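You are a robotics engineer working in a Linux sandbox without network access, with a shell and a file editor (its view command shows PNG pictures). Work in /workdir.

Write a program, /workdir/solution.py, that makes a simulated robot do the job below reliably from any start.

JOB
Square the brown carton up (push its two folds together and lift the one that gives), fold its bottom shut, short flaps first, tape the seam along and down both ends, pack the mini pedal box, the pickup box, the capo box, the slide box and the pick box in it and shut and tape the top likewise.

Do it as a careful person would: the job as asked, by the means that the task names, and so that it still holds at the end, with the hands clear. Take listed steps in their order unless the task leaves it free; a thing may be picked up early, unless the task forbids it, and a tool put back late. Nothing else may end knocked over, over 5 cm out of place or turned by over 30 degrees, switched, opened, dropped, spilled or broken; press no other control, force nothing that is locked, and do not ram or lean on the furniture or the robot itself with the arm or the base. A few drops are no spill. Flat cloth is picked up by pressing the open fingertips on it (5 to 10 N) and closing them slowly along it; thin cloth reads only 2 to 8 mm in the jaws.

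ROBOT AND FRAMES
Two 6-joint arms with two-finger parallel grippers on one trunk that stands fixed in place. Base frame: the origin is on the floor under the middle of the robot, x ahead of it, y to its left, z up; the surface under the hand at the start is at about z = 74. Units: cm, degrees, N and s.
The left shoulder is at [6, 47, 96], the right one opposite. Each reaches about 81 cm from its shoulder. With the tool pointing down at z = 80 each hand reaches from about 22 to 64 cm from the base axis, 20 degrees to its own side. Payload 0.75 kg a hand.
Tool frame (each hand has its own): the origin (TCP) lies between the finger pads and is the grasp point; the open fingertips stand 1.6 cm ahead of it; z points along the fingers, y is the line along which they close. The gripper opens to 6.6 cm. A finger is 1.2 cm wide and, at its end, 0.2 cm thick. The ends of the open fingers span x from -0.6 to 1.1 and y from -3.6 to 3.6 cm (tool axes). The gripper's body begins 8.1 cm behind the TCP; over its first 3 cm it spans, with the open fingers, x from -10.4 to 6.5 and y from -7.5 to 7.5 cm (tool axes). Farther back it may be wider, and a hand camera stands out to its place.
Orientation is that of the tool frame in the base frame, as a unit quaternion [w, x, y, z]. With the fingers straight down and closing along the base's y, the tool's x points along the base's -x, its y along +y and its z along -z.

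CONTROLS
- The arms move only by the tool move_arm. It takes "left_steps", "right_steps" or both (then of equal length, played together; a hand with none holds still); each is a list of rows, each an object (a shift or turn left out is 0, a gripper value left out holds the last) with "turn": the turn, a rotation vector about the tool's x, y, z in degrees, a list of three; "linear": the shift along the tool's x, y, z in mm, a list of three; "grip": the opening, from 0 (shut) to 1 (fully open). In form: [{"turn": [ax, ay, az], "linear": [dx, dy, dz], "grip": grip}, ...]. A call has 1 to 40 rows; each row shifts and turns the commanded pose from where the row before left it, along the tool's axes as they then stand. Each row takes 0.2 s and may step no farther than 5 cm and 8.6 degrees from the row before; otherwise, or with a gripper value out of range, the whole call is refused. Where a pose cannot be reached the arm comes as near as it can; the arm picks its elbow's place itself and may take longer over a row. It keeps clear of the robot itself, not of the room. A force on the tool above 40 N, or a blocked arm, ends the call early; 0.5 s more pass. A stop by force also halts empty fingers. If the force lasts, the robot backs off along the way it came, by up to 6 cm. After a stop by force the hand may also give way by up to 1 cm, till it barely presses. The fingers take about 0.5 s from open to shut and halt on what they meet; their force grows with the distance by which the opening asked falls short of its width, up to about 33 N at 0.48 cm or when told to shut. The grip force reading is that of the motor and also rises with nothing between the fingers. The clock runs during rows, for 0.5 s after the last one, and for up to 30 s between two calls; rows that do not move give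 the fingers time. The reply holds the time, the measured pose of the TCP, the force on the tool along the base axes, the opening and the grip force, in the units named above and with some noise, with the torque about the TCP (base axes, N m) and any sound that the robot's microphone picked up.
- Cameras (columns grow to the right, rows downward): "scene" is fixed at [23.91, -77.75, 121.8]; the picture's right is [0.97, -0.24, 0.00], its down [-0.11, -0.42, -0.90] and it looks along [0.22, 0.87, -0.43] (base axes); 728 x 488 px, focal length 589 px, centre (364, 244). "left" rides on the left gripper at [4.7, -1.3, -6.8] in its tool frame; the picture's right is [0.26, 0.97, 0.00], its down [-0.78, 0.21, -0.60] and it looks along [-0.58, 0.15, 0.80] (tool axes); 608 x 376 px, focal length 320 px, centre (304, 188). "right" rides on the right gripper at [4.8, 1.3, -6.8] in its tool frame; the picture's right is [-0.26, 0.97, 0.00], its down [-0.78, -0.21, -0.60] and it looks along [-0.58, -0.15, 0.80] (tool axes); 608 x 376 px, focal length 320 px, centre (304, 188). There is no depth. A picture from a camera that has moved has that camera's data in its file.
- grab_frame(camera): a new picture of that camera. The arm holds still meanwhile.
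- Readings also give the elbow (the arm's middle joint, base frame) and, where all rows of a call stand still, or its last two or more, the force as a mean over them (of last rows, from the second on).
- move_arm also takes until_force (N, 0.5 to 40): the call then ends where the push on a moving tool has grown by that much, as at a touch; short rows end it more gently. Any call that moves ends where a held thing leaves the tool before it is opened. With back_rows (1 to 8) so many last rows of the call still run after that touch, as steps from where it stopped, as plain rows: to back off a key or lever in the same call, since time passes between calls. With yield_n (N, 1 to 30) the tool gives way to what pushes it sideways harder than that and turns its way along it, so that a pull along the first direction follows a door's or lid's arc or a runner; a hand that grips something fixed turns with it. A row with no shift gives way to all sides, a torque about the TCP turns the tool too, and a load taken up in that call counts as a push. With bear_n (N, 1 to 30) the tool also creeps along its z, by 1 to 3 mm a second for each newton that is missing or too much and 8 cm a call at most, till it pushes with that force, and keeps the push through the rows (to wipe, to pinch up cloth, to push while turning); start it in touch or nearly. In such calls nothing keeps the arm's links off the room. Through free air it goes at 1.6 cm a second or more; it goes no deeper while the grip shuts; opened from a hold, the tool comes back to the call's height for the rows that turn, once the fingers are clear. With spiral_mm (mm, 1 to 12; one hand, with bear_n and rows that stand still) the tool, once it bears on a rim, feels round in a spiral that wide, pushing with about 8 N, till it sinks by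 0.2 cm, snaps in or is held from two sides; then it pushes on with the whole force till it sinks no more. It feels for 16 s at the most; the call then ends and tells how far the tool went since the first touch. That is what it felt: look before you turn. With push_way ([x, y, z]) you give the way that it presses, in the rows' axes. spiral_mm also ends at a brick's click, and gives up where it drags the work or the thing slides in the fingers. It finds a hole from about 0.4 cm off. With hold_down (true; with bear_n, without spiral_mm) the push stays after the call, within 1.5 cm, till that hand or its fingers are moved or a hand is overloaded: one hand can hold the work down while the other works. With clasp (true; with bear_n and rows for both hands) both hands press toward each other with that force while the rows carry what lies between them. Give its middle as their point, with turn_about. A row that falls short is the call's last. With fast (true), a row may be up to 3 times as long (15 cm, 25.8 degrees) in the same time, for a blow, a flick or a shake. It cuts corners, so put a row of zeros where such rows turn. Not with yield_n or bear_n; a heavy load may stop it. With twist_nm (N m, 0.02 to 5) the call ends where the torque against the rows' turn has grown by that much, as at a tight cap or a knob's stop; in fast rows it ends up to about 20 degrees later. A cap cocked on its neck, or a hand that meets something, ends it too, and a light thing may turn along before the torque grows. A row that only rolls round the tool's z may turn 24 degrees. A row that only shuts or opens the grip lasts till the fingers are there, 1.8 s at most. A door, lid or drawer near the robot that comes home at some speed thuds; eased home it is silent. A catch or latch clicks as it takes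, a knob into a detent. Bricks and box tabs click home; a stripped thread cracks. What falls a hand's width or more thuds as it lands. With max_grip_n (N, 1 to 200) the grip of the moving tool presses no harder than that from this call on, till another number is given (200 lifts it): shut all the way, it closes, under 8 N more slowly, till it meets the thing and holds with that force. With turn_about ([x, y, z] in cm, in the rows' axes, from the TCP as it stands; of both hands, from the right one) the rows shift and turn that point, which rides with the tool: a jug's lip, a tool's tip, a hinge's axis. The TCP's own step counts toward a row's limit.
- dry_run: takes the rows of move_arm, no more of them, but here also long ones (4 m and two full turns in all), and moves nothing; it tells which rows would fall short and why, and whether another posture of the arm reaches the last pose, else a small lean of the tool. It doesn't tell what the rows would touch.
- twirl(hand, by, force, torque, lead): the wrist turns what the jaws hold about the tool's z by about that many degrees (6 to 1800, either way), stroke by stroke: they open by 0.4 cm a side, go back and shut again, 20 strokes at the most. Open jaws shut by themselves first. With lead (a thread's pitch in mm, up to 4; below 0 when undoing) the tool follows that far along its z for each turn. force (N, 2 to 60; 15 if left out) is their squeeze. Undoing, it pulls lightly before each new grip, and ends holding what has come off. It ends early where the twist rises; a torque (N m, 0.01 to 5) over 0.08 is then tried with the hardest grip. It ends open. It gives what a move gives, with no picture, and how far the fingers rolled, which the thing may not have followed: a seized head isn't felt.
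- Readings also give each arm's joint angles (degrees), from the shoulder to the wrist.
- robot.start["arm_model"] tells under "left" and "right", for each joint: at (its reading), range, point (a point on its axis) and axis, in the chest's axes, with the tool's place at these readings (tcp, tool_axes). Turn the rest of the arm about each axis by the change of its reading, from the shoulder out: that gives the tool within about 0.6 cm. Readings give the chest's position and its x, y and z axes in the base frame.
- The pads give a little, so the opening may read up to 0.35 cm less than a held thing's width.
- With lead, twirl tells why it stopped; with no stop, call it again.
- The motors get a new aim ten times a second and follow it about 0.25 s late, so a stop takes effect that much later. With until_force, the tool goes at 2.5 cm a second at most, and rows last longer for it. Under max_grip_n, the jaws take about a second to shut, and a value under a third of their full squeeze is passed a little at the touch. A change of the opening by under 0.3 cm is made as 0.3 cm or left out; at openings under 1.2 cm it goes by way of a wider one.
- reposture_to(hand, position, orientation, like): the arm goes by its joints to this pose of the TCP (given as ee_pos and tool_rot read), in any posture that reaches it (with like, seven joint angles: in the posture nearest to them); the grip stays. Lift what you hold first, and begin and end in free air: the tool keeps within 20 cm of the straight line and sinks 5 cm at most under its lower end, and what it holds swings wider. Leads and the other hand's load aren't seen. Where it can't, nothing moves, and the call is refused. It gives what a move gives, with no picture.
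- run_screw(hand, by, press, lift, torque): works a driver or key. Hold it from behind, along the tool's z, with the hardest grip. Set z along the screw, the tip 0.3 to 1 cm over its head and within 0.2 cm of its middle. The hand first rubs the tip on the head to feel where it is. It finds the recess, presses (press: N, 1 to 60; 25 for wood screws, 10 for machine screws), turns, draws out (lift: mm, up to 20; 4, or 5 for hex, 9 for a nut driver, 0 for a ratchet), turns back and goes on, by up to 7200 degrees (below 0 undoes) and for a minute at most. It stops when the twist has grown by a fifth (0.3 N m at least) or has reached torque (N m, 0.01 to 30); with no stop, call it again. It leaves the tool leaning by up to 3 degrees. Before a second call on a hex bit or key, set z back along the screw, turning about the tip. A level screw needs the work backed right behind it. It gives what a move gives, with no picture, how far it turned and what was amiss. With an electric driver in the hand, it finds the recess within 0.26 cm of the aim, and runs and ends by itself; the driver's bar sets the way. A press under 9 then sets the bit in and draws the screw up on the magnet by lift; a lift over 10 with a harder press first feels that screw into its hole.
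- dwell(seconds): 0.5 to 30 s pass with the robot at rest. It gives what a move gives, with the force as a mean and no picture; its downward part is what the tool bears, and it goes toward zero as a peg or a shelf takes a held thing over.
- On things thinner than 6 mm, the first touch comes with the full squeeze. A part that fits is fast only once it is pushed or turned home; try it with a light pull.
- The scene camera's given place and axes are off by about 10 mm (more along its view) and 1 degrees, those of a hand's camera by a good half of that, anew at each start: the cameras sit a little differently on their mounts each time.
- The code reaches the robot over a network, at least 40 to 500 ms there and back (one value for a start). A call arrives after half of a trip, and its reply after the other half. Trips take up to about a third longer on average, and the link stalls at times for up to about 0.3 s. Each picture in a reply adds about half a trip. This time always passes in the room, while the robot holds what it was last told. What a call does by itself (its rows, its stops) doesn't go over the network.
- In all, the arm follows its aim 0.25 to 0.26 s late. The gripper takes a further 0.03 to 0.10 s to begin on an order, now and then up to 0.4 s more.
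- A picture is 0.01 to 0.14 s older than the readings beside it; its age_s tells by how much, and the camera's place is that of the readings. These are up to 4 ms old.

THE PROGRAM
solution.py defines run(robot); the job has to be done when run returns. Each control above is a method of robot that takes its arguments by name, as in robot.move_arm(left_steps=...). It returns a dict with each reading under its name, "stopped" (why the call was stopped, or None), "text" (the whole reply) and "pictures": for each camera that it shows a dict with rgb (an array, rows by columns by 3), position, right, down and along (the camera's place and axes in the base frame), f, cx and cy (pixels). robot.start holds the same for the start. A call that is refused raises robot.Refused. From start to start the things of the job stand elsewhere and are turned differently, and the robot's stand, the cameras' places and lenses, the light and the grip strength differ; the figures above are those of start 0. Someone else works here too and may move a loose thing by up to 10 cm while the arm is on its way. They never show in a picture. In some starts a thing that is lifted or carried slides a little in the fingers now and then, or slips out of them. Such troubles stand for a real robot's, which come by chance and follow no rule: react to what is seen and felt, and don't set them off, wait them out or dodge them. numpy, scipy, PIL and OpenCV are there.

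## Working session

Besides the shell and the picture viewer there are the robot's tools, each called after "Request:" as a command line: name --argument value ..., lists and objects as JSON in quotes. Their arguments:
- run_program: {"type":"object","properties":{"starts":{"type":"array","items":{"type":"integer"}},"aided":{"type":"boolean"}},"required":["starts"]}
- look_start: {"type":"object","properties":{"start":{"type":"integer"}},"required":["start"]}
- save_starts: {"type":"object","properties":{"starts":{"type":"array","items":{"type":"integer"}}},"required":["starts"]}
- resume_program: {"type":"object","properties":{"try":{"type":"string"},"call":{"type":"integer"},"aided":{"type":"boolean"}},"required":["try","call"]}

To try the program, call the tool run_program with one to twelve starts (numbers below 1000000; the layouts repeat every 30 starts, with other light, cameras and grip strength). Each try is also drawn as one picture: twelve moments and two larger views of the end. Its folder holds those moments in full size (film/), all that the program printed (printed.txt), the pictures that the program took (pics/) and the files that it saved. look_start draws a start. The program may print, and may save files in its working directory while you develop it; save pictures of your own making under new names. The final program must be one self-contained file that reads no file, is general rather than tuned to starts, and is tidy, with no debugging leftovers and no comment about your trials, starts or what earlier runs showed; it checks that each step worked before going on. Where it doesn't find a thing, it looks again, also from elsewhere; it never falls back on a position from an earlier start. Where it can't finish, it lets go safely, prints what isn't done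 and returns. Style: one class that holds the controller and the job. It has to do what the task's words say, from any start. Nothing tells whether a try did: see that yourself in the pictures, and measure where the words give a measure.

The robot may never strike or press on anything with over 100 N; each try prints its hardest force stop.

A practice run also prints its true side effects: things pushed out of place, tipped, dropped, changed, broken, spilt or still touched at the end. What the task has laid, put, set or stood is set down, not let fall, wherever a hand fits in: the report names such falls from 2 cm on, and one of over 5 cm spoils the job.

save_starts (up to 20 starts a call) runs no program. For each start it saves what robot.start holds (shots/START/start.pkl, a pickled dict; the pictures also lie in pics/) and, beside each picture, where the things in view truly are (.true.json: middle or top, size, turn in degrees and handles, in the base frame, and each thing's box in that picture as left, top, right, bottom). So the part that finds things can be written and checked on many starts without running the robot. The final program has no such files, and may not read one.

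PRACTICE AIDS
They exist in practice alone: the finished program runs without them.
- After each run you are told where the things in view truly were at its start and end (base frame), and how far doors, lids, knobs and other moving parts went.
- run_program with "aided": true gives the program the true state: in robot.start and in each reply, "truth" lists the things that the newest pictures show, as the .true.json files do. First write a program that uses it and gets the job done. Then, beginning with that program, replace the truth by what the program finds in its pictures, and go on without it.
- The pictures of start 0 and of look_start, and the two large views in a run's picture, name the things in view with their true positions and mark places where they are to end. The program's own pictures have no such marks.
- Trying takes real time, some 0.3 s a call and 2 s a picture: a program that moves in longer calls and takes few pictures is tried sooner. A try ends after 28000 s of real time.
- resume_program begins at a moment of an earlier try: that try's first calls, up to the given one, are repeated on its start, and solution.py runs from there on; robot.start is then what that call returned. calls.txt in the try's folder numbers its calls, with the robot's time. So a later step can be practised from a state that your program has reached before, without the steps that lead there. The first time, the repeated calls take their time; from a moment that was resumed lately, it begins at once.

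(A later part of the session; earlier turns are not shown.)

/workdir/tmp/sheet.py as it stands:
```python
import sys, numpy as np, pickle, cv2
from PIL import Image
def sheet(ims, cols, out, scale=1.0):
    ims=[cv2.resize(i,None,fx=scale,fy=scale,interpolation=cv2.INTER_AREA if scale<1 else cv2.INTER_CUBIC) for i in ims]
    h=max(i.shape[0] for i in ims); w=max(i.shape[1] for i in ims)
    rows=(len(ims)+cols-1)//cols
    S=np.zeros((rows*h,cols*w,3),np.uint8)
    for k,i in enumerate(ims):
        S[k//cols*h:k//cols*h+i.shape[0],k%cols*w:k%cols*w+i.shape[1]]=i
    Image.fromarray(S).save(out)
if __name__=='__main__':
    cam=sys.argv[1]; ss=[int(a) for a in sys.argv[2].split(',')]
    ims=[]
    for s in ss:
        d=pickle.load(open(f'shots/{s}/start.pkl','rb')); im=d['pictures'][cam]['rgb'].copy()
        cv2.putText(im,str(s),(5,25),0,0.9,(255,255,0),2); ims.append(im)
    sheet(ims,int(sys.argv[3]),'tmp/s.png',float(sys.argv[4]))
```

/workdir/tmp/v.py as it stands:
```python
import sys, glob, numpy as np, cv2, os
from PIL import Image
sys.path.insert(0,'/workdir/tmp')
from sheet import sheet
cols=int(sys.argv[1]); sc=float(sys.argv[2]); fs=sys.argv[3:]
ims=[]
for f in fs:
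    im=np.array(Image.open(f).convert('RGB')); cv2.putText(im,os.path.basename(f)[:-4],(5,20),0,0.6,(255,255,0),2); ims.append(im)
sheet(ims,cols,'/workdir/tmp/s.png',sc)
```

Request:
run_program --starts '[0,5,12,21,26,9]' --aided true

```text
start 0: the program ran to its end; ended at 132 s after 63 calls; force stops 0; side effects: order tray was pushed out of place; picture: runs/046_start0/film.png
truly, at the start (base frame, cm): brown carton middle [43.8, -6.6, 74.2], turned -98.0 degrees; mini pedal box middle [48.1, 26.8, 76.6], turned -7.0 degrees; brown carton inside top [39.4, -6.0, 82.3], turned -98.0 degrees; pickup box middle [62.0, 25.0, 76.0], turned -7.0 degrees; capo box middle [44.0, 18.0, 75.6], turned -9.0 degrees; slide box middle [54.7, 16.7, 76.0], turned -9.0 degrees; pick box middle [64.4, 15.5, 75.4], turned -6.0 degrees; brown carton front bottom flap middle [34.8, -5.3, 74.2], turned to 0.0 degrees (shut 90.0, open 0.0); brown carton left bottom flap middle [35.6, -2.4, 74.8], turned to 0.0 degrees (shut 90.0, open 0.0); brown carton back bottom flap middle [32.5, -21.2, 75.1], turned to 0.0 degrees (shut 90.0, open 0.0); brown carton left wall middle [44.2, -3.7, 74.8], turned to 2.0 degrees (shut 90.0, open 0.0); brown carton back wall middle [41.5, -22.5, 75.1], turned to 178.0 degrees (shut 90.0, open 0.0); brown carton right bottom flap middle [32.4, -24.2, 74.5], turned to -0.0 degrees (shut 90.0, open 0.0); brown carton right wall middle [41.1, -25.5, 74.5], turned to 2.0 degrees (shut 90.0, open 0.0); brown carton left top flap middle [52.9, -4.9, 74.8], turned to 0.0 degrees (shut 90.0, open 0.0); brown carton front top flap middle [52.9, -8.0, 74.2], turned to 0.0 degrees (shut 90.0, open 0.0)
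truly, at the end (base frame, cm): mini pedal box middle [50.5, 34.9, 76.6], turned -10.0 degrees; brown carton inside top [40.9, 6.1, 82.4], turned -98.0 degrees; pickup box middle [64.3, 32.5, 76.0], turned -10.0 degrees; capo box middle [46.0, 26.3, 75.6], turned -12.0 degrees; slide box middle [56.6, 24.5, 76.0], turned -12.0 degrees; pick box middle [66.3, 22.8, 75.4], turned -9.0 degrees; brown carton right bottom flap middle [34.1, -12.2, 74.5], turned to -0.0 degrees (shut 90.0, open 0.0); brown carton back bottom flap middle [34.1, -9.1, 75.3], turned to 0.0 degrees (shut 90.0, open 0.0); brown carton right wall middle [42.7, -13.4, 74.6], turned to 2.7 degrees (shut 90.0, open 0.0); brown carton back wall middle [43.1, -10.4, 75.3], turned to 177.3 degrees (shut 90.0, open 0.0); brown carton right top flap middle [51.4, -14.6, 74.5], turned to -0.0 degrees (shut 90.0, open 0.0); brown carton back top flap middle [52.2, -11.6, 75.3], turned to 0.1 degrees (shut 90.0, open 0.0); red tape gun middle [42.6, -45.9, 76.9], turned -12.0 degrees; blue order tray middle [56.8, 29.1, 74.6], turned -100.0 degrees; brown carton left bottom flap middle [37.1, 9.6, 74.9], turned to 0.1 degrees (shut 90.0, open 0.0); brown carton front bottom flap middle [36.3, 6.7, 74.2], turned to -0.0 degrees (shut 90.0, open 0.0)
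truly, parts that move: brown carton front bottom flap turns from 90 (shut) to 0 (open) degrees: 0 at the start, 0 to 0 on the way, -0 at the end; brown carton left bottom flap turns from 90 (shut) to 0 (open) degrees: 0 at the start, 0 to 0.1 on the way, 0.1 at the end; brown carton back bottom flap turns from 90 (shut) to 0 (open) degrees: 0 at the start, 0 to 0 on the way, 0 at the end; brown carton left wall turns from 90 (shut) to 0 (open) degrees: 2 at the start, 2 to 49.2 on the way, 2.7 at the end; brown carton back wall turns from 90 (shut) to 0 (open) degrees: 178 at the start, 130.8 to 178 on the way, 177.3 at the end; brown carton right bottom flap turns from 90 (shut) to 0 (open) degrees: -0 at the start, -0 to -0 on the way, -0 at the end; brown carton right wall turns from 90 (shut) to 0 (open) degrees: 2 at the start, 2 to 49.2 on the way, 2.7 at the end; brown carton left top flap turns from 90 (shut) to 0 (open) degrees: 0 at the start, 0 to 0 on the way, 0 at the end
   pts 543 top err 0.01 ground (43.8,-6.7,74.0,-98) gun (43.3,-41.7,76.9,-13) rel (34.8,4.5,2.9,85)
   30 handle 2.17 e [0.1, 0.1, -0.0] [-0.0, -0.1, -0.2] F [3, -6, 2] [0, 0, 7] (42.7,-14.6,74.7,-98) up-0.00 sh2 U[0, 0, 0, 0] L[0, 0, 0, 0]
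   38 touch 37.75 e [0.4, 0.4, -0.0] [0.2, -0.3, -0.0] F [-13, 14, 5] [-8, -7, 6] (42.5,-14.5,74.6,-100) up-0.00 sh2 U[0, 0, 0, 0] L[0, 0, 0, 0]
   40 lifted 37.76 e [1.0, 1.3, -0.0] [0.1, -0.9, -0.2] F [-13, 20, 6] [-3, -9, -7] (43.0,-13.8,79.3,-100) up0.00 sh2 U[0, 0, 0, 0] L[0, 0, 0, 0]
   42 rock 37.03 e [1.3, 1.2, 0.1] [0.1, -0.7, -0.1] F [13, -1, 0] [9, -3, -3] (43.3,-13.7,79.4,-100) up-0.00 sh23 U[0, 0, 0, 0] L[0, 0, 0, 0]
   44 arc 34.57 e [0.4, 0.5, 0.0] [0.0, -0.4, -0.2] F [-6, 9, -4] [-1, -3, -7] (43.1,-11.3,81.2,-99) up-0.01 sh49 U[0, 0, 0, 0] L[0, 0, 0, 0]
   54 over e [0.1, -0.0, 0.7] [0.5, 0.7, 2.2] F [6, -2, -4] [-4, -8, 14] (46.2,4.3,83.4,-100) up-0.00 sh2 U[0, 0, 0, 0] L[0, 0, 0, 0]
  STOP 55 stopped in row 7 (right hand): the held thing left the tool; the commanded pose is now the measured one
   carton (44.2,-2.5,74.7,-98) up0.00 sh3 U[0, 0, 0, 0] L[0, 0, 0, 0]
TROUBLE in stand there is no room to stand the carton up 1039
room:26@52 open:34@64 crease:47@87 stand:62@125 end 132

start 5: the program ran to its end; ended at 84 s after 43 calls; force stops 0; side effects: none; picture: runs/046_start5/film.png
truly, at the start (base frame, cm): mini pedal box middle [35.1, 27.7, 76.6], turned 12.0 degrees; brown carton inside top [37.3, -1.4, 82.3], turned -94.0 degrees; pickup box middle [48.8, 30.5, 76.0], turned 12.0 degrees; capo box middle [34.0, 18.0, 75.6], turned 10.0 degrees; slide box middle [44.6, 20.3, 76.0], turned 10.0 degrees; pick box middle [54.2, 22.3, 75.4], turned 13.0 degrees; brown carton front bottom flap middle [32.7, -1.1, 74.2], turned to 0.0 degrees (shut 90.0, open 0.0); brown carton left bottom flap middle [33.2, 1.9, 74.8], turned to 0.0 degrees (shut 90.0, open 0.0); brown carton left wall middle [42.0, 1.3, 74.8], turned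 to 2.0 degrees (shut 90.0, open 0.0); brown carton back bottom flap middle [31.6, -17.0, 75.1], turned to 0.0 degrees (shut 90.0, open 0.0); brown carton back wall middle [40.7, -17.6, 75.1], turned to 178.0 degrees (shut 90.0, open 0.0); brown carton right bottom flap middle [31.8, -20.0, 74.5], turned to -0.0 degrees (shut 90.0, open 0.0); brown carton right wall middle [40.5, -20.7, 74.5], turned to 2.0 degrees (shut 90.0, open 0.0); brown carton left top flap middle [50.7, 0.7, 74.8], turned to 0.0 degrees (shut 90.0, open 0.0); brown carton front top flap middle [50.9, -2.3, 74.2], turned to 0.0 degrees (shut 90.0, open 0.0); brown carton back top flap middle [49.8, -18.2, 75.1], turned to 0.0 degrees (shut 90.0, open 0.0)
truly, at the end (base frame, cm): mini pedal box middle [35.1, 27.7, 76.6], turned 12.0 degrees; brown carton inside top [37.4, -0.8, 82.4], turned -94.0 degrees; pickup box middle [48.8, 30.5, 76.0], turned 12.0 degrees; capo box middle [34.0, 18.0, 75.6], turned 10.0 degrees; slide box middle [44.6, 20.3, 76.0], turned 10.0 degrees; pick box middle [54.2, 22.3, 75.4], turned 13.0 degrees; brown carton left wall middle [42.1, 1.9, 74.8], turned to 2.0 degrees (shut 90.0, open 0.0); brown carton left bottom flap middle [33.3, 2.5, 74.8], turned to 0.0 degrees (shut 90.0, open 0.0); blue order tray middle [43.0, 24.6, 74.6], turned -78.0 degrees; brown carton left top flap middle [50.8, 1.3, 74.8], turned to 0.0 degrees (shut 90.0, open 0.0); brown carton right wall middle [40.5, -20.1, 74.5], turned to 2.0 degrees (shut 90.0, open 0.0); brown carton front bottom flap middle [32.7, -0.5, 74.2], turned to -0.0 degrees (shut 90.0, open 0.0); brown carton back wall middle [40.7, -17.1, 75.1], turned to 178.0 degrees (shut 90.0, open 0.0); brown carton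 right top flap middle [49.2, -20.7, 74.5], turned to 0.1 degrees (shut 90.0, open 0.0); brown carton front top flap middle [51.0, -1.8, 74.2], turned to -0.0 degrees (shut 90.0, open 0.0); brown carton right bottom flap middle [31.8, -19.4, 74.5], turned to 0.1 degrees (shut 90.0, open 0.0)
truly, parts that move: brown carton front bottom flap turns from 90 (shut) to 0 (open) degrees: 0 at the start, 0 to 0 on the way, -0 at the end; brown carton left bottom flap turns from 90 (shut) to 0 (open) degrees: 0 at the start, 0 to 0 on the way, 0 at the end; brown carton left wall turns from 90 (shut) to 0 (open) degrees: 2 at the start, 2 to 2.1 on the way, 2 at the end; brown carton back bottom flap turns from 90 (shut) to 0 (open) degrees: 0 at the start, 0 to 0 on the way, 0 at the end; brown carton back wall turns from 90 (shut) to 0 (open) degrees: 178 at the start, 177.9 to 178 on the way, 178 at the end; brown carton right bottom flap turns from 90 (shut) to 0 (open) degrees: -0 at the start, -0 to 0.1 on the way, 0.1 at the end; brown carton right wall turns from 90 (shut) to 0 (open) degrees: 2 at the start, 2 to 2.1 on the way, 2 at the end; brown carton left top flap turns from 90 (shut) to 0 (open) degrees: 0 at the start, 0 to 0 on the way, 0 at the end
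   pts 523 top err 0.00 ground (41.8,-1.7,74.0,-94) gun (39.7,-47.3,76.9,-2) rel (45.7,1.0,2.8,92)
   31 touch 37.98 e [0.1, 0.4, 0.0] [0.2, -0.6, -0.0] F [-14, 17, 8] [-10, -10, 5] (41.3,-9.4,74.6,-94) up0.00 sh2 U[0, 0, 0, 0] L[0, 0, 0, 0]
   33 lifted 37.93 e [0.4, 1.2, 0.0] [0.1, -1.3, -0.2] F [-15, 25, 10] [-2, -13, -5] (41.4,-8.7,79.4,-94) up-0.00 sh2 U[0, 0, 0, 0] L[0, 0, 0, 0]
   35 rock 37.84 e [0.7, 1.4, 0.1] [0.4, -1.5, -0.1] F [1, 12, 5] [11, -10, 1] (41.7,-8.7,79.5,-94) up-0.01 sh2 U[0, 0, 0, 0] L[0, 0, 0, 0]
   37 rock 37.99 e [0.8, 1.4, 0.0] [0.3, -1.6, -0.1] F [-13, 23, 8] [-11, -20, 3] (41.7,-8.7,79.5,-94) up-0.00 sh2 U[0, 0, 0, 0] L[0, 0, 0, 0]
   39 rock 37.84 e [0.9, 1.4, 0.2] [0.4, -1.5, -0.2] F [9, 9, 6] [11, -9, 0] (41.8,-8.7,79.5,-94) up-0.01 sh2 U[0, 0, 0, 0] L[0, 0, 0, 0]
   41 rock 37.98 e [0.9, 1.4, 0.0] [0.3, -1.6, -0.2] F [-12, 23, 8] [-10, -19, 2] (41.8,-8.7,79.4,-94) up0.00 sh2 U[0, 0, 0, 0] L[0, 0, 0, 0]
TROUBLE in open the folds did not give 960
room:26@56 open:27@57 end 84

start 12: the program ran to its end; ended at 91 s after 50 calls; force stops 0; side effects: none; picture: runs/046_start12/film.png
truly, at the start (base frame, cm): brown carton middle [42.4, -23.2, 74.2], turned -91.0 degrees; mini pedal box middle [54.3, 17.9, 76.6], turned -114.0 degrees; brown carton inside top [37.9, -23.1, 82.3], turned -91.0 degrees; pickup box middle [48.6, 5.1, 76.0], turned -114.0 degrees; capo box middle [47.2, 24.4, 75.6], turned -116.0 degrees; slide box middle [42.8, 14.6, 76.0], turned -116.0 degrees; pick box middle [38.7, 5.6, 75.4], turned -113.0 degrees; blue order tray middle [47.2, 13.2, 74.6], turned 156.0 degrees; brown carton left bottom flap middle [33.7, -20.0, 74.8], turned to 0.0 degrees (shut 90.0, open 0.0); brown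 carton front bottom flap middle [33.3, -23.0, 74.2], turned to 0.0 degrees (shut 90.0, open 0.0); brown carton left wall middle [42.5, -20.2, 74.8], turned to 2.0 degrees (shut 90.0, open 0.0); brown carton back bottom flap middle [33.0, -39.0, 75.1], turned to 0.0 degrees (shut 90.0, open 0.0); brown carton back wall middle [42.1, -39.2, 75.1], turned to 178.0 degrees (shut 90.0, open 0.0); brown carton left top flap middle [51.2, -20.3, 74.8], turned to 0.0 degrees (shut 90.0, open 0.0); brown carton front top flap middle [51.5, -23.3, 74.2], turned to 0.0 degrees (shut 90.0, open 0.0); brown carton right bottom flap middle [33.3, -42.0, 74.5], turned to -0.0 degrees (shut 90.0, open 0.0)
truly, at the end (base frame, cm): brown carton middle [42.8, -22.9, 74.2], turned -91.0 degrees; mini pedal box middle [54.3, 17.9, 76.6], turned -114.0 degrees; brown carton inside top [38.4, -22.8, 82.3], turned -91.0 degrees; pickup box middle [48.6, 5.1, 76.0], turned -114.0 degrees; capo box middle [47.2, 24.4, 75.6], turned -116.0 degrees; slide box middle [42.8, 14.6, 76.0], turned -116.0 degrees; pick box middle [38.7, 5.6, 75.4], turned -113.0 degrees; brown carton left wall middle [42.9, -19.8, 74.8], turned to 2.0 degrees (shut 90.0, open 0.0); brown carton left bottom flap middle [34.1, -19.7, 74.8], turned to 0.0 degrees (shut 90.0, open 0.0); red tape gun middle [41.5, -64.2, 76.9], turned 0.0 degrees; brown carton front bottom flap middle [33.7, -22.7, 74.2], turned to 0.1 degrees (shut 90.0, open 0.0); brown carton back wall middle [42.6, -38.8, 75.1], turned to 178.0 degrees (shut 90.0, open 0.0); brown carton left top flap middle [51.6, -20.0, 74.8], turned to 0.0 degrees (shut 90.0, open 0.0); brown carton right bottom flap middle [33.8, -41.7, 74.5], turned to -0.0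 degrees (shut 90.0, open 0.0); brown carton back top flap middle [51.7, -39.0, 75.1], turned to 0.1 degrees (shut 90.0, open 0.0); brown carton back bottom flap middle [33.5, -38.7, 75.1], turned to 0.1 degrees (shut 90.0, open 0.0)
truly, parts that move: brown carton left bottom flap turns from 90 (shut) to 0 (open) degrees: 0 at the start, 0 to 0 on the way, 0 at the end; brown carton front bottom flap turns from 90 (shut) to 0 (open) degrees: 0 at the start, 0 to 0.1 on the way, 0.1 at the end; brown carton left wall turns from 90 (shut) to 0 (open) degrees: 2 at the start, 2 to 2.1 on the way, 2 at the end; brown carton back bottom flap turns from 90 (shut) to 0 (open) degrees: 0 at the start, 0 to 0.1 on the way, 0.1 at the end; brown carton back wall turns from 90 (shut) to 0 (open) degrees: 178 at the start, 178 to 178 on the way, 178 at the end; brown carton left top flap turns from 90 (shut) to 0 (open) degrees: 0 at the start, 0 to 0 on the way, 0 at the end; brown carton front top flap turns from 90 (shut) to 0 (open) degrees: 0 at the start, 0 to 0 on the way, 0 at the end; brown carton right bottom flap turns from 90 (shut) to 0 (open) degrees: -0 at the start, -0 to -0 on the way, -0 at the end
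   pts 531 top err 0.02 ground (42.4,-23.2,74.0,-91) gun (41.5,-63.0,76.9,0) rel (39.8,-0.2,2.9,91)
   30 handle 2.18 e [0.0, 0.2, 0.0] [-0.1, -0.1, -0.2] F [4, -6, 2] [0, 0, 7] (42.3,-31.2,74.7,-91) up-0.00 sh2 U[0, 0, 0, 0] L[0, 0, 0, 0]
   38 touch 38.03 e [0.3, 0.4, -0.1] [0.1, -0.6, -0.1] F [-10, 24, 7] [11, -11, -8] (42.5,-31.3,74.7,-91) up-0.00 sh2 U[0, 0, 0, 0] L[0, 0, 0, 0]
   40 lifted 38.11 e [0.9, 1.0, -0.1] [0.2, -1.5, 0.3] F [-11, 32, 11] [0, -13, -4] (42.9,-30.8,79.7,-92) up-0.00 sh2 U[0, 0, 0, 0] L[0, 0, 0, 0]
   42 rock 37.94 e [1.0, 1.0, -0.0] [0.4, -1.8, 0.5] F [6, 3, 2] [-6, -13, 4] (43.0,-30.9,79.7,-92) up-0.01 sh2 U[0, 0, 0, 0] L[0, 0, 0, 0]
   44 rock 38.14 e [1.0, 1.0, -0.1] [0.3, -1.9, 0.4] F [-11, 31, 9] [13, -18, 2] (43.0,-31.0,79.7,-92) up-0.00 sh2 U[0, 0, 0, 0] L[0, 0, 0, 0]
   46 rock 37.92 e [1.1, 1.0, -0.1] [0.5, -1.9, 0.4] F [4, 2, 3] [-7, -14, 4] (43.1,-30.9,79.7,-92) up-0.01 sh2 U[0, 0, 0, 0] L[0, 0, 0, 0]
   48 rock 38.17 e [1.1, 1.1, -0.1] [0.4, -1.9, 0.4] F [-10, 31, 8] [14, -17, 3] (43.1,-30.9,79.7,-92) up-0.00 sh2 U[0, 0, 0, 0] L[0, 0, 0, 0]
TROUBLE in open the folds did not give 960
room:26@54 open:34@67 end 91

start 21: the program ran to its end; ended at 123 s after 55 calls; force stops 0; side effects: order tray was pushed out of place; picture: runs/046_start21/film.png
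truly, at the start (base frame, cm): mini pedal box middle [49.6, 20.9, 76.6], turned 154.0 degrees; brown carton inside top [29.6, -3.4, 82.3], turned -78.0 degrees; pickup box middle [37.0, 26.9, 76.0], turned 154.0 degrees; capo box middle [56.3, 27.9, 75.6], turned 152.0 degrees; slide box middle [46.6, 32.5, 76.0], turned 152.0 degrees; pick box middle [37.7, 36.7, 75.4], turned 155.0 degrees; brown carton left wall middle [33.3, 0.5, 74.8], turned to 2.0 degrees (shut 90.0, open 0.0); brown carton left top flap middle [41.9, 2.3, 74.8], turned to 0.0 degrees (shut 90.0, open 0.0); brown carton front top flap middle [42.9, -0.6, 74.2], turned to 0.0 degrees (shut 90.0, open 0.0); brown carton left bottom flap middle [24.8, -1.3, 74.8], turned to 0.0 degrees (shut 90.0, open 0.0); brown carton front bottom flap middle [25.0, -4.4, 74.2], turned to 0.0 degrees (shut 90.0, open 0.0); blue order tray middle [45.1, 28.1, 74.6], turned 64.0 degrees; brown carton back wall middle [37.2, -18.1, 75.1], turned to 178.0 degrees (shut 90.0, open 0.0); brown carton back top flap middle [46.2, -16.2, 75.1], turned to 0.0 degrees (shut 90.0, open 0.0); brown carton back bottom flap middle [28.3, -20.0, 75.1], turned to 0.0 degrees (shut 90.0, open 0.0); carton leaflet middle [61.7, -10.8, 87.3], turned -88.0 degrees
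truly, at the end (base frame, cm): mini pedal box middle [50.8, 27.8, 76.6], turned 145.0 degrees; brown carton inside top [26.9, 10.6, 82.3], turned -79.0 degrees; pickup box middle [39.3, 35.8, 76.0], turned 145.0 degrees; capo box middle [58.5, 33.6, 75.6], turned 143.0 degrees; slide box middle [49.7, 39.8, 76.0], turned 143.0 degrees; pick box middle [41.6, 45.4, 75.4], turned 146.0 degrees; brown carton right bottom flap middle [26.3, -8.8, 74.5], turned to 0.0 degrees (shut 90.0, open 0.0); brown carton back bottom flap middle [25.3, -5.9, 75.2], turned to 0.1 degrees (shut 90.0, open 0.0); blue order tray middle [47.6, 35.8, 74.6], turned 55.0 degrees; brown carton back wall middle [34.3, -4.2, 75.2], turned to 177.5 degrees (shut 90.0, open 0.0); red tape gun middle [37.5, -43.1, 76.9], turned 8.0 degrees; brown carton right top flap middle [43.4, -5.5, 74.5], turned to 0.0 degrees (shut 90.0, open 0.0); brown carton left top flap middle [39.3, 16.1, 74.9], turned to 0.3 degrees (shut 90.0, open 0.0); brown carton back top flap middle [43.2, -2.5, 75.2], turned to 0.1 degrees (shut 90.0, open 0.0); brown carton left wall middle [30.7, 14.4, 74.9], turned to 2.5 degrees (shut 90.0, open 0.0); brown carton front top flap middle [40.2, 13.2, 74.2], turned to 0.1 degrees (shut 90.0, open 0.0)
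truly, parts that move: brown carton left wall turns from 90 (shut) to 0 (open) degrees: 2 at the start, 2 to 54.7 on the way, 2.5 at the end; brown carton left top flap turns from 90 (shut) to 0 (open) degrees: 0 at the start, 0 to 0.7 on the way, 0.3 at the end; brown carton front top flap turns from 90 (shut) to 0 (open) degrees: 0 at the start, 0 to 0.1 on the way, 0.1 at the end; brown carton left bottom flap turns from 90 (shut) to 0 (open) degrees: 0 at the start, -0.2 to 1.1 on the way, -0.2 at the end; brown carton front bottom flap turns from 90 (shut) to 0 (open) degrees: 0 at the start, -0.9 to 0.5 on the way, 0.5 at the end; brown carton back wall turns from 90 (shut) to 0 (open) degrees: 178 at the start, 125.3 to 178 on the way, 177.5 at the end; brown carton back top flap turns from 90 (shut) to 0 (open) degrees: 0 at the start, 0 to 0.1 on the way, 0.1 at the end; brown carton back bottom flap turns from 90 (shut) to 0 (open) degrees: 0 at the start, 0 to 0.1 on the way, 0.1 at the end
   pts 435 top err 0.01 ground (34.0,-2.5,74.0,-78) gun (37.5,-43.1,76.9,8) rel (40.5,-4.9,2.8,86)
   31 touch 37.97 e [0.1, 0.5, 0.0] [0.5, -0.5, -0.1] F [-12, 19, 12] [-2, -9, 5] (35.5,-10.1,74.7,-78) up0.00 sh2 U[0, 0, 0, 0] L[0, 0, 0, 0]
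   33 lifted 36.4 e [0.3, 0.4, 0.0] [0.5, -0.4, 0.1] F [-10, 15, 9] [1, -4, -7] (35.6,-9.5,79.5,-78) up-0.00 sh35 U[0, 0, 0, 0] L[0, 0, 0, 0]
   35 arc 34.02 e [0.2, 0.0, 0.0] [0.3, -0.3, 0.0] F [6, -8, -2] [0, -3, -7] (34.9,-6.9,81.3,-78) up-0.01 sh55 U[0, 0, 0, 0] L[0, 0, 0, 0]
  STOP 42 stopped in row 4 (right hand): the held thing left the tool; the commanded pose is now the measured one
   46 over e [0.0, -0.2, 0.3] [1.5, 0.3, 1.9] F [3, -1, -5] [1, -11, 12] (32.3,9.3,82.8,-78) up-0.01 sh2 U[-1, 0, 0, 1] L[0, 0, 0, 0]
  STOP 47 stopped in row 6 (right hand): the held thing left the tool; the commanded pose is now the measured one
   carton (32.8,3.6,74.7,-79) up-0.00 sh2 U[0, 0, 0, 0] L[0, 0, 0, 0]
TROUBLE in stand there is no room to stand the carton up 1039
room:26@49 open:27@50 crease:38@71 stand:54@115 end 123

start 26: the program ran to its end; ended at 136 s after 60 calls; force stops 0; side effects: none; picture: runs/046_start26/film.png
truly, at the start (base frame, cm): mini pedal box middle [48.7, 33.0, 76.6], turned -19.0 degrees; brown carton inside top [31.8, -11.7, 82.3], turned -71.0 degrees; pickup box middle [62.0, 28.4, 76.0], turned -19.0 degrees; capo box middle [42.9, 25.2, 75.6], turned -21.0 degrees; slide box middle [53.1, 21.7, 76.0], turned -21.0 degrees; pick box middle [62.3, 18.5, 75.4], turned -18.0 degrees; brown carton left wall middle [35.0, -7.4, 74.8], turned to 2.0 degrees (shut 90.0, open 0.0); brown carton back wall middle [41.1, -25.4, 75.1], turned to 178.0 degrees (shut 90.0, open 0.0); brown carton front top flap middle [44.7, -7.4, 74.2], turned to 0.0 degrees (shut 90.0, open 0.0); brown carton left top flap middle [43.3, -4.6, 74.8], turned to 0.0 degrees (shut 90.0, open 0.0); brown carton back top flap middle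 [49.7, -22.5, 75.1], turned to 0.0 degrees (shut 90.0, open 0.0); brown carton front bottom flap middle [27.3, -13.2, 74.2], turned to 0.0 degrees (shut 90.0, open 0.0); brown carton left bottom flap middle [26.7, -10.2, 74.8], turned to 0.0 degrees (shut 90.0, open 0.0); brown carton right wall middle [42.1, -28.3, 74.5], turned to 2.0 degrees (shut 90.0, open 0.0); brown carton back bottom flap middle [32.4, -28.3, 75.1], turned to 0.0 degrees (shut 90.0, open 0.0); brown carton right top flap middle [50.3, -25.5, 74.5], turned to -0.0 degrees (shut 90.0, open 0.0)
truly, at the end (base frame, cm): brown carton middle [36.2, -9.9, 74.2], turned -73.0 degrees; mini pedal box middle [48.7, 33.0, 76.6], turned -19.0 degrees; brown carton inside top [32.0, -11.2, 82.3], turned -73.0 degrees; pickup box middle [62.0, 28.4, 76.0], turned -19.0 degrees; capo box middle [42.9, 25.2, 75.6], turned -21.0 degrees; slide box middle [53.1, 21.7, 76.0], turned -21.0 degrees; pick box middle [62.3, 18.5, 75.4], turned -18.0 degrees; brown carton back bottom flap middle [32.3, -27.7, 77.0], turned to 0.0 degrees (shut 90.0, open 0.0); brown carton right bottom flap middle [33.6, -30.6, 75.4], turned to -0.0 degrees (shut 90.0, open 0.0); brown carton back wall middle [41.0, -25.0, 77.0], turned to 171.2 degrees (shut 90.0, open 0.0); brown carton right wall middle [41.9, -28.0, 75.4], turned to 8.8 degrees (shut 90.0, open 0.0); brown carton front bottom flap middle [27.5, -12.6, 74.2], turned to 0.1 degrees (shut 90.0, open 0.0); brown carton left bottom flap middle [26.9, -9.5, 75.8], turned to 0.0 degrees (shut 90.0, open 0.0); brown carton back top flap middle [49.7, -22.2, 77.0], turned to 0.0 degrees (shut 90.0, open 0.0); brown carton right top flap middle [50.2, -25.3, 75.4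], turned to 0.0 degrees (shut 90.0, open 0.0); brown carton left wall middle [35.3, -6.9, 75.8], turned to 8.8 degrees (shut 90.0, open 0.0)
truly, parts that move: brown carton left wall turns from 90 (shut) to 0 (open) degrees: 2 at the start, 2 to 55.5 on the way, 8.8 at the end; brown carton back wall turns from 90 (shut) to 0 (open) degrees: 178 at the start, 124.5 to 178 on the way, 171.2 at the end; brown carton front top flap turns from 90 (shut) to 0 (open) degrees: 0 at the start, 0 to 0 on the way, 0 at the end; brown carton left top flap turns from 90 (shut) to 0 (open) degrees: 0 at the start, 0 to 0 on the way, 0 at the end; brown carton back top flap turns from 90 (shut) to 0 (open) degrees: 0 at the start, 0 to 0 on the way, 0 at the end; brown carton front bottom flap turns from 90 (shut) to 0 (open) degrees: 0 at the start, 0 to 0.1 on the way, 0.1 at the end; brown carton left bottom flap turns from 90 (shut) to 0 (open) degrees: 0 at the start, 0 to 0 on the way, 0 at the end; brown carton right wall turns from 90 (shut) to 0 (open) degrees: 2 at the start, 2 to 55.5 on the way, 8.8 at the end
   pts 428 top err -0.01 ground (36.0,-10.3,74.0,-71) gun (42.3,-42.8,76.9,3) rel (32.8,-4.4,2.9,74)
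   30 handle 2.17 e [0.1, 0.1, -0.2] [-0.1, -0.1, -0.4] F [4, -6, 0] [4, -1, 8] (38.5,-17.9,74.6,-71) up0.00 sh2 U[0, 0, 0, 0] L[0, 0, 0, 0]
   38 touch 38.19 e [0.1, 0.5, 0.2] [0.2, -0.7, -0.2] F [-11, 20, 12] [13, -6, -5] (38.6,-18.1,74.7,-72) up-0.00 sh2 U[0, 0, 0, 0] L[0, 0, 0, 0]
   40 lifted 36.55 e [0.3, 0.5, 0.1] [0.1, -0.7, -0.1] F [-9, 18, 10] [0, -5, -7] (38.6,-17.5,79.4,-72) up0.00 sh36 U[0, 0, 0, 0] L[0, 0, 0, 0]
   42 arc 34.08 e [0.2, 0.0, 0.1] [0.0, -0.5, -0.0] F [5, -10, -2] [1, -3, -7] (37.6,-15.1,81.3,-72) up-0.00 sh56 U[0, 0, 0, 0] L[0, 0, 0, 0]
   52 over e [-0.1, 0.1, 0.5] [0.2, 0.2, -0.3] F [4, -4, -3] [-4, -3, 2] (38.6,-17.4,75.6,-72) up0.00 sh9 U[0, 0, 0, 0] L[0, 0, 0, 0]
   carton (38.6,-17.4,75.6,-72) up-0.00 sh9 U[0, 0, 0, 0] L[0, 0, 0, 0]
TROUBLE in stand there is no room to stand the carton up 1039
room:26@51 open:34@64 crease:45@86 stand:59@127 end 136

start 9: the program ran to its end; ended at 139 s after 61 calls; force stops 0; side effects: order tray was pushed out of place; picture: runs/046_start9/film.png
truly, at the start (base frame, cm): brown carton middle [40.0, -14.0, 74.2], turned -90.0 degrees; mini pedal box middle [36.6, 14.9, 76.6], turned 74.0 degrees; brown carton inside top [35.5, -14.0, 82.3], turned -90.0 degrees; pickup box middle [40.4, 28.4, 76.0], turned 74.0 degrees; capo box middle [44.7, 9.5, 75.6], turned 72.0 degrees; slide box middle [47.6, 19.9, 76.0], turned 72.0 degrees; pick box middle [50.2, 29.4, 75.4], turned 75.0 degrees; brown carton left bottom flap middle [31.3, -11.0, 74.8], turned to 0.0 degrees (shut 90.0, open 0.0); blue order tray middle [43.0, 20.6, 74.6], turned -16.0 degrees; brown carton front bottom flap middle [30.9, -14.0, 74.2], turned to 0.0 degrees (shut 90.0, open 0.0); brown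 carton left wall middle [40.0, -11.0, 74.8], turned to 2.0 degrees (shut 90.0, open 0.0); brown carton back bottom flap middle [30.9, -30.0, 75.1], turned to 0.0 degrees (shut 90.0, open 0.0); brown carton left top flap middle [48.7, -11.0, 74.8], turned to 0.0 degrees (shut 90.0, open 0.0); brown carton back wall middle [40.0, -30.0, 75.1], turned to 178.0 degrees (shut 90.0, open 0.0); brown carton front top flap middle [49.1, -14.0, 74.2], turned to 0.0 degrees (shut 90.0, open 0.0); brown carton right bottom flap middle [31.3, -33.0, 74.5], turned to -0.0 degrees (shut 90.0, open 0.0)
truly, at the end (base frame, cm): mini pedal box middle [36.4, 23.3, 76.6], turned 86.0 degrees; brown carton inside top [35.4, -2.4, 82.3], turned -89.0 degrees; pickup box middle [37.5, 37.3, 76.0], turned 86.0 degrees; capo box middle [45.3, 19.6, 75.6], turned 84.0 degrees; slide box middle [46.2, 30.4, 76.0], turned 84.0 degrees; pick box middle [46.9, 40.2, 75.4], turned 87.0 degrees; brown carton right bottom flap middle [31.4, -21.5, 74.5], turned to 0.0 degrees (shut 90.0, open 0.0); brown carton back bottom flap middle [31.0, -18.4, 75.2], turned to 0.1 degrees (shut 90.0, open 0.0); blue order tray middle [41.5, 30.2, 74.6], turned -4.0 degrees; brown carton right wall middle [40.2, -21.3, 74.5], turned to 2.4 degrees (shut 90.0, open 0.0); brown carton back wall middle [40.1, -18.3, 75.2], turned to 177.6 degrees (shut 90.0, open 0.0); brown carton right top flap middle [48.9, -21.2, 74.5], turned to 0.0 degrees (shut 90.0, open 0.0); red tape gun middle [41.3, -55.2, 76.9], turned 1.0 degrees; brown carton back top flap middle [49.2, -18.2, 75.2], turned to 0.1 degrees (shut 90.0, open 0.0); brown carton front bottom flap middle [30.7, -2.5, 74.2], turned to 0.1 degrees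 (shut 90.0, open 0.0)
truly, parts that move: brown carton left bottom flap turns from 90 (shut) to 0 (open) degrees: 0 at the start, 0 to 0 on the way, 0 at the end; brown carton front bottom flap turns from 90 (shut) to 0 (open) degrees: 0 at the start, 0 to 0.3 on the way, 0.1 at the end; brown carton left wall turns from 90 (shut) to 0 (open) degrees: 2 at the start, 2 to 51.7 on the way, 2.4 at the end; brown carton back bottom flap turns from 90 (shut) to 0 (open) degrees: 0 at the start, 0 to 0.1 on the way, 0.1 at the end; brown carton left top flap turns from 90 (shut) to 0 (open) degrees: 0 at the start, 0 to 0.6 on the way, 0.4 at the end; brown carton back wall turns from 90 (shut) to 0 (open) degrees: 178 at the start, 128.3 to 178 on the way, 177.6 at the end; brown carton front top flap turns from 90 (shut) to 0 (open) degrees: 0 at the start, -0.1 to 0 on the way, -0.1 at the end; brown carton right bottom flap turns from 90 (shut) to 0 (open) degrees: -0 at the start, -0 to -0 on the way, 0 at the end
   pts 476 top err -0.01 ground (40.0,-14.0,74.0,-90) gun (41.5,-48.0,76.9,0) rel (34.0,1.5,2.9,90)
   30 handle 2.18 e [-0.0, 0.1, 0.0] [0.1, -0.1, -0.1] F [3, -5, 0] [2, -2, 7] (40.0,-22.0,74.6,-90) up0.00 sh2 U[0, 0, 0, 0] L[0, 0, 0, 0]
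   38 touch 37.92 e [0.5, 0.5, -0.0] [-0.1, -0.4, -0.3] F [-12, 21, 6] [4, -7, 1] (40.0,-22.3,74.7,-91) up-0.00 sh2 U[0, 0, 0, 0] L[0, 0, 0, 0]
   40 lifted 37.17 e [1.0, 1.1, -0.0] [-0.1, -0.7, -0.3] F [-8, 20, 7] [-1, -7, -8] (40.3,-21.5,79.3,-91) up-0.00 sh23 U[0, 0, 0, 0] L[0, 0, 0, 0]
   42 arc 34.29 e [0.5, 0.3, -0.0] [-0.2, -0.4, -0.3] F [12, -13, -1] [-1, -4, -7] (40.0,-19.0,81.2,-90) up-0.01 sh52 U[0, 0, 0, 0] L[0, 0, 0, 0]
   52 over e [-0.1, 0.2, 0.6] [0.9, 0.6, 1.8] F [4, -4, -4] [-4, -7, 14] (41.6,-3.0,83.1,-92) up-0.00 sh2 U[0, 0, 0, 0] L[0, 0, 0, 0]
  STOP 53 stopped in row 7 (right hand): the held thing left the tool; the commanded pose is now the measured one
   carton (40.0,-10.3,74.7,-89) up-0.00 sh2 U[0, 0, 0, 0] L[0, 0, 0, 0]
TROUBLE in stand there is no room to stand the carton up 1039
room:26@55 open:34@69 crease:45@91 stand:60@131 end 139
```

```bash
cd /workdir
export OMP_NUM_THREADS=1; python3 dev/mock.py -v u=open 0 5 12 21 26 9 | cut -c1-200; ls runs/046_start5/film | head -20; python3 tmp/v.py 2 1 $(ls runs/046_start5/pics/*scene.png | tail -5 | head -2) $(ls runs/046_start12/pics/*scene.png | tail -5 | head -2)
```

```text
0 ok 31s cpu0 room:2.0[[0,0,180]] open:2.0[[0,0,18,180],[-1.5,180]]
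5 ok 20s cpu0 open:1.7[[0,0,18,180],[0,180]]
12 ok 30s cpu0 room:2.0[[0,0,180]] open:1.6[[-3,30,39,-90],[0,180]]
21 ok 21s cpu0 open:1.4[[0,0,24,180],[-1.5,180]]
26 ok 32s cpu0 room:2.0[[0,0,180]] open:1.7[[0,0,24,180],[0,180]]
9 ok 32s cpu0 room:2.0[[0,0,180]] open:1.7[[0,0,18,180],[0,180]]
00_0s.png
01_7s.png
02_21s.png
03_26s.png
04_38s.png
05_55s.png
06_62s.png
07_71s.png
08_73s.png
09_75s.png
10_79s.png
11_84s.png
```

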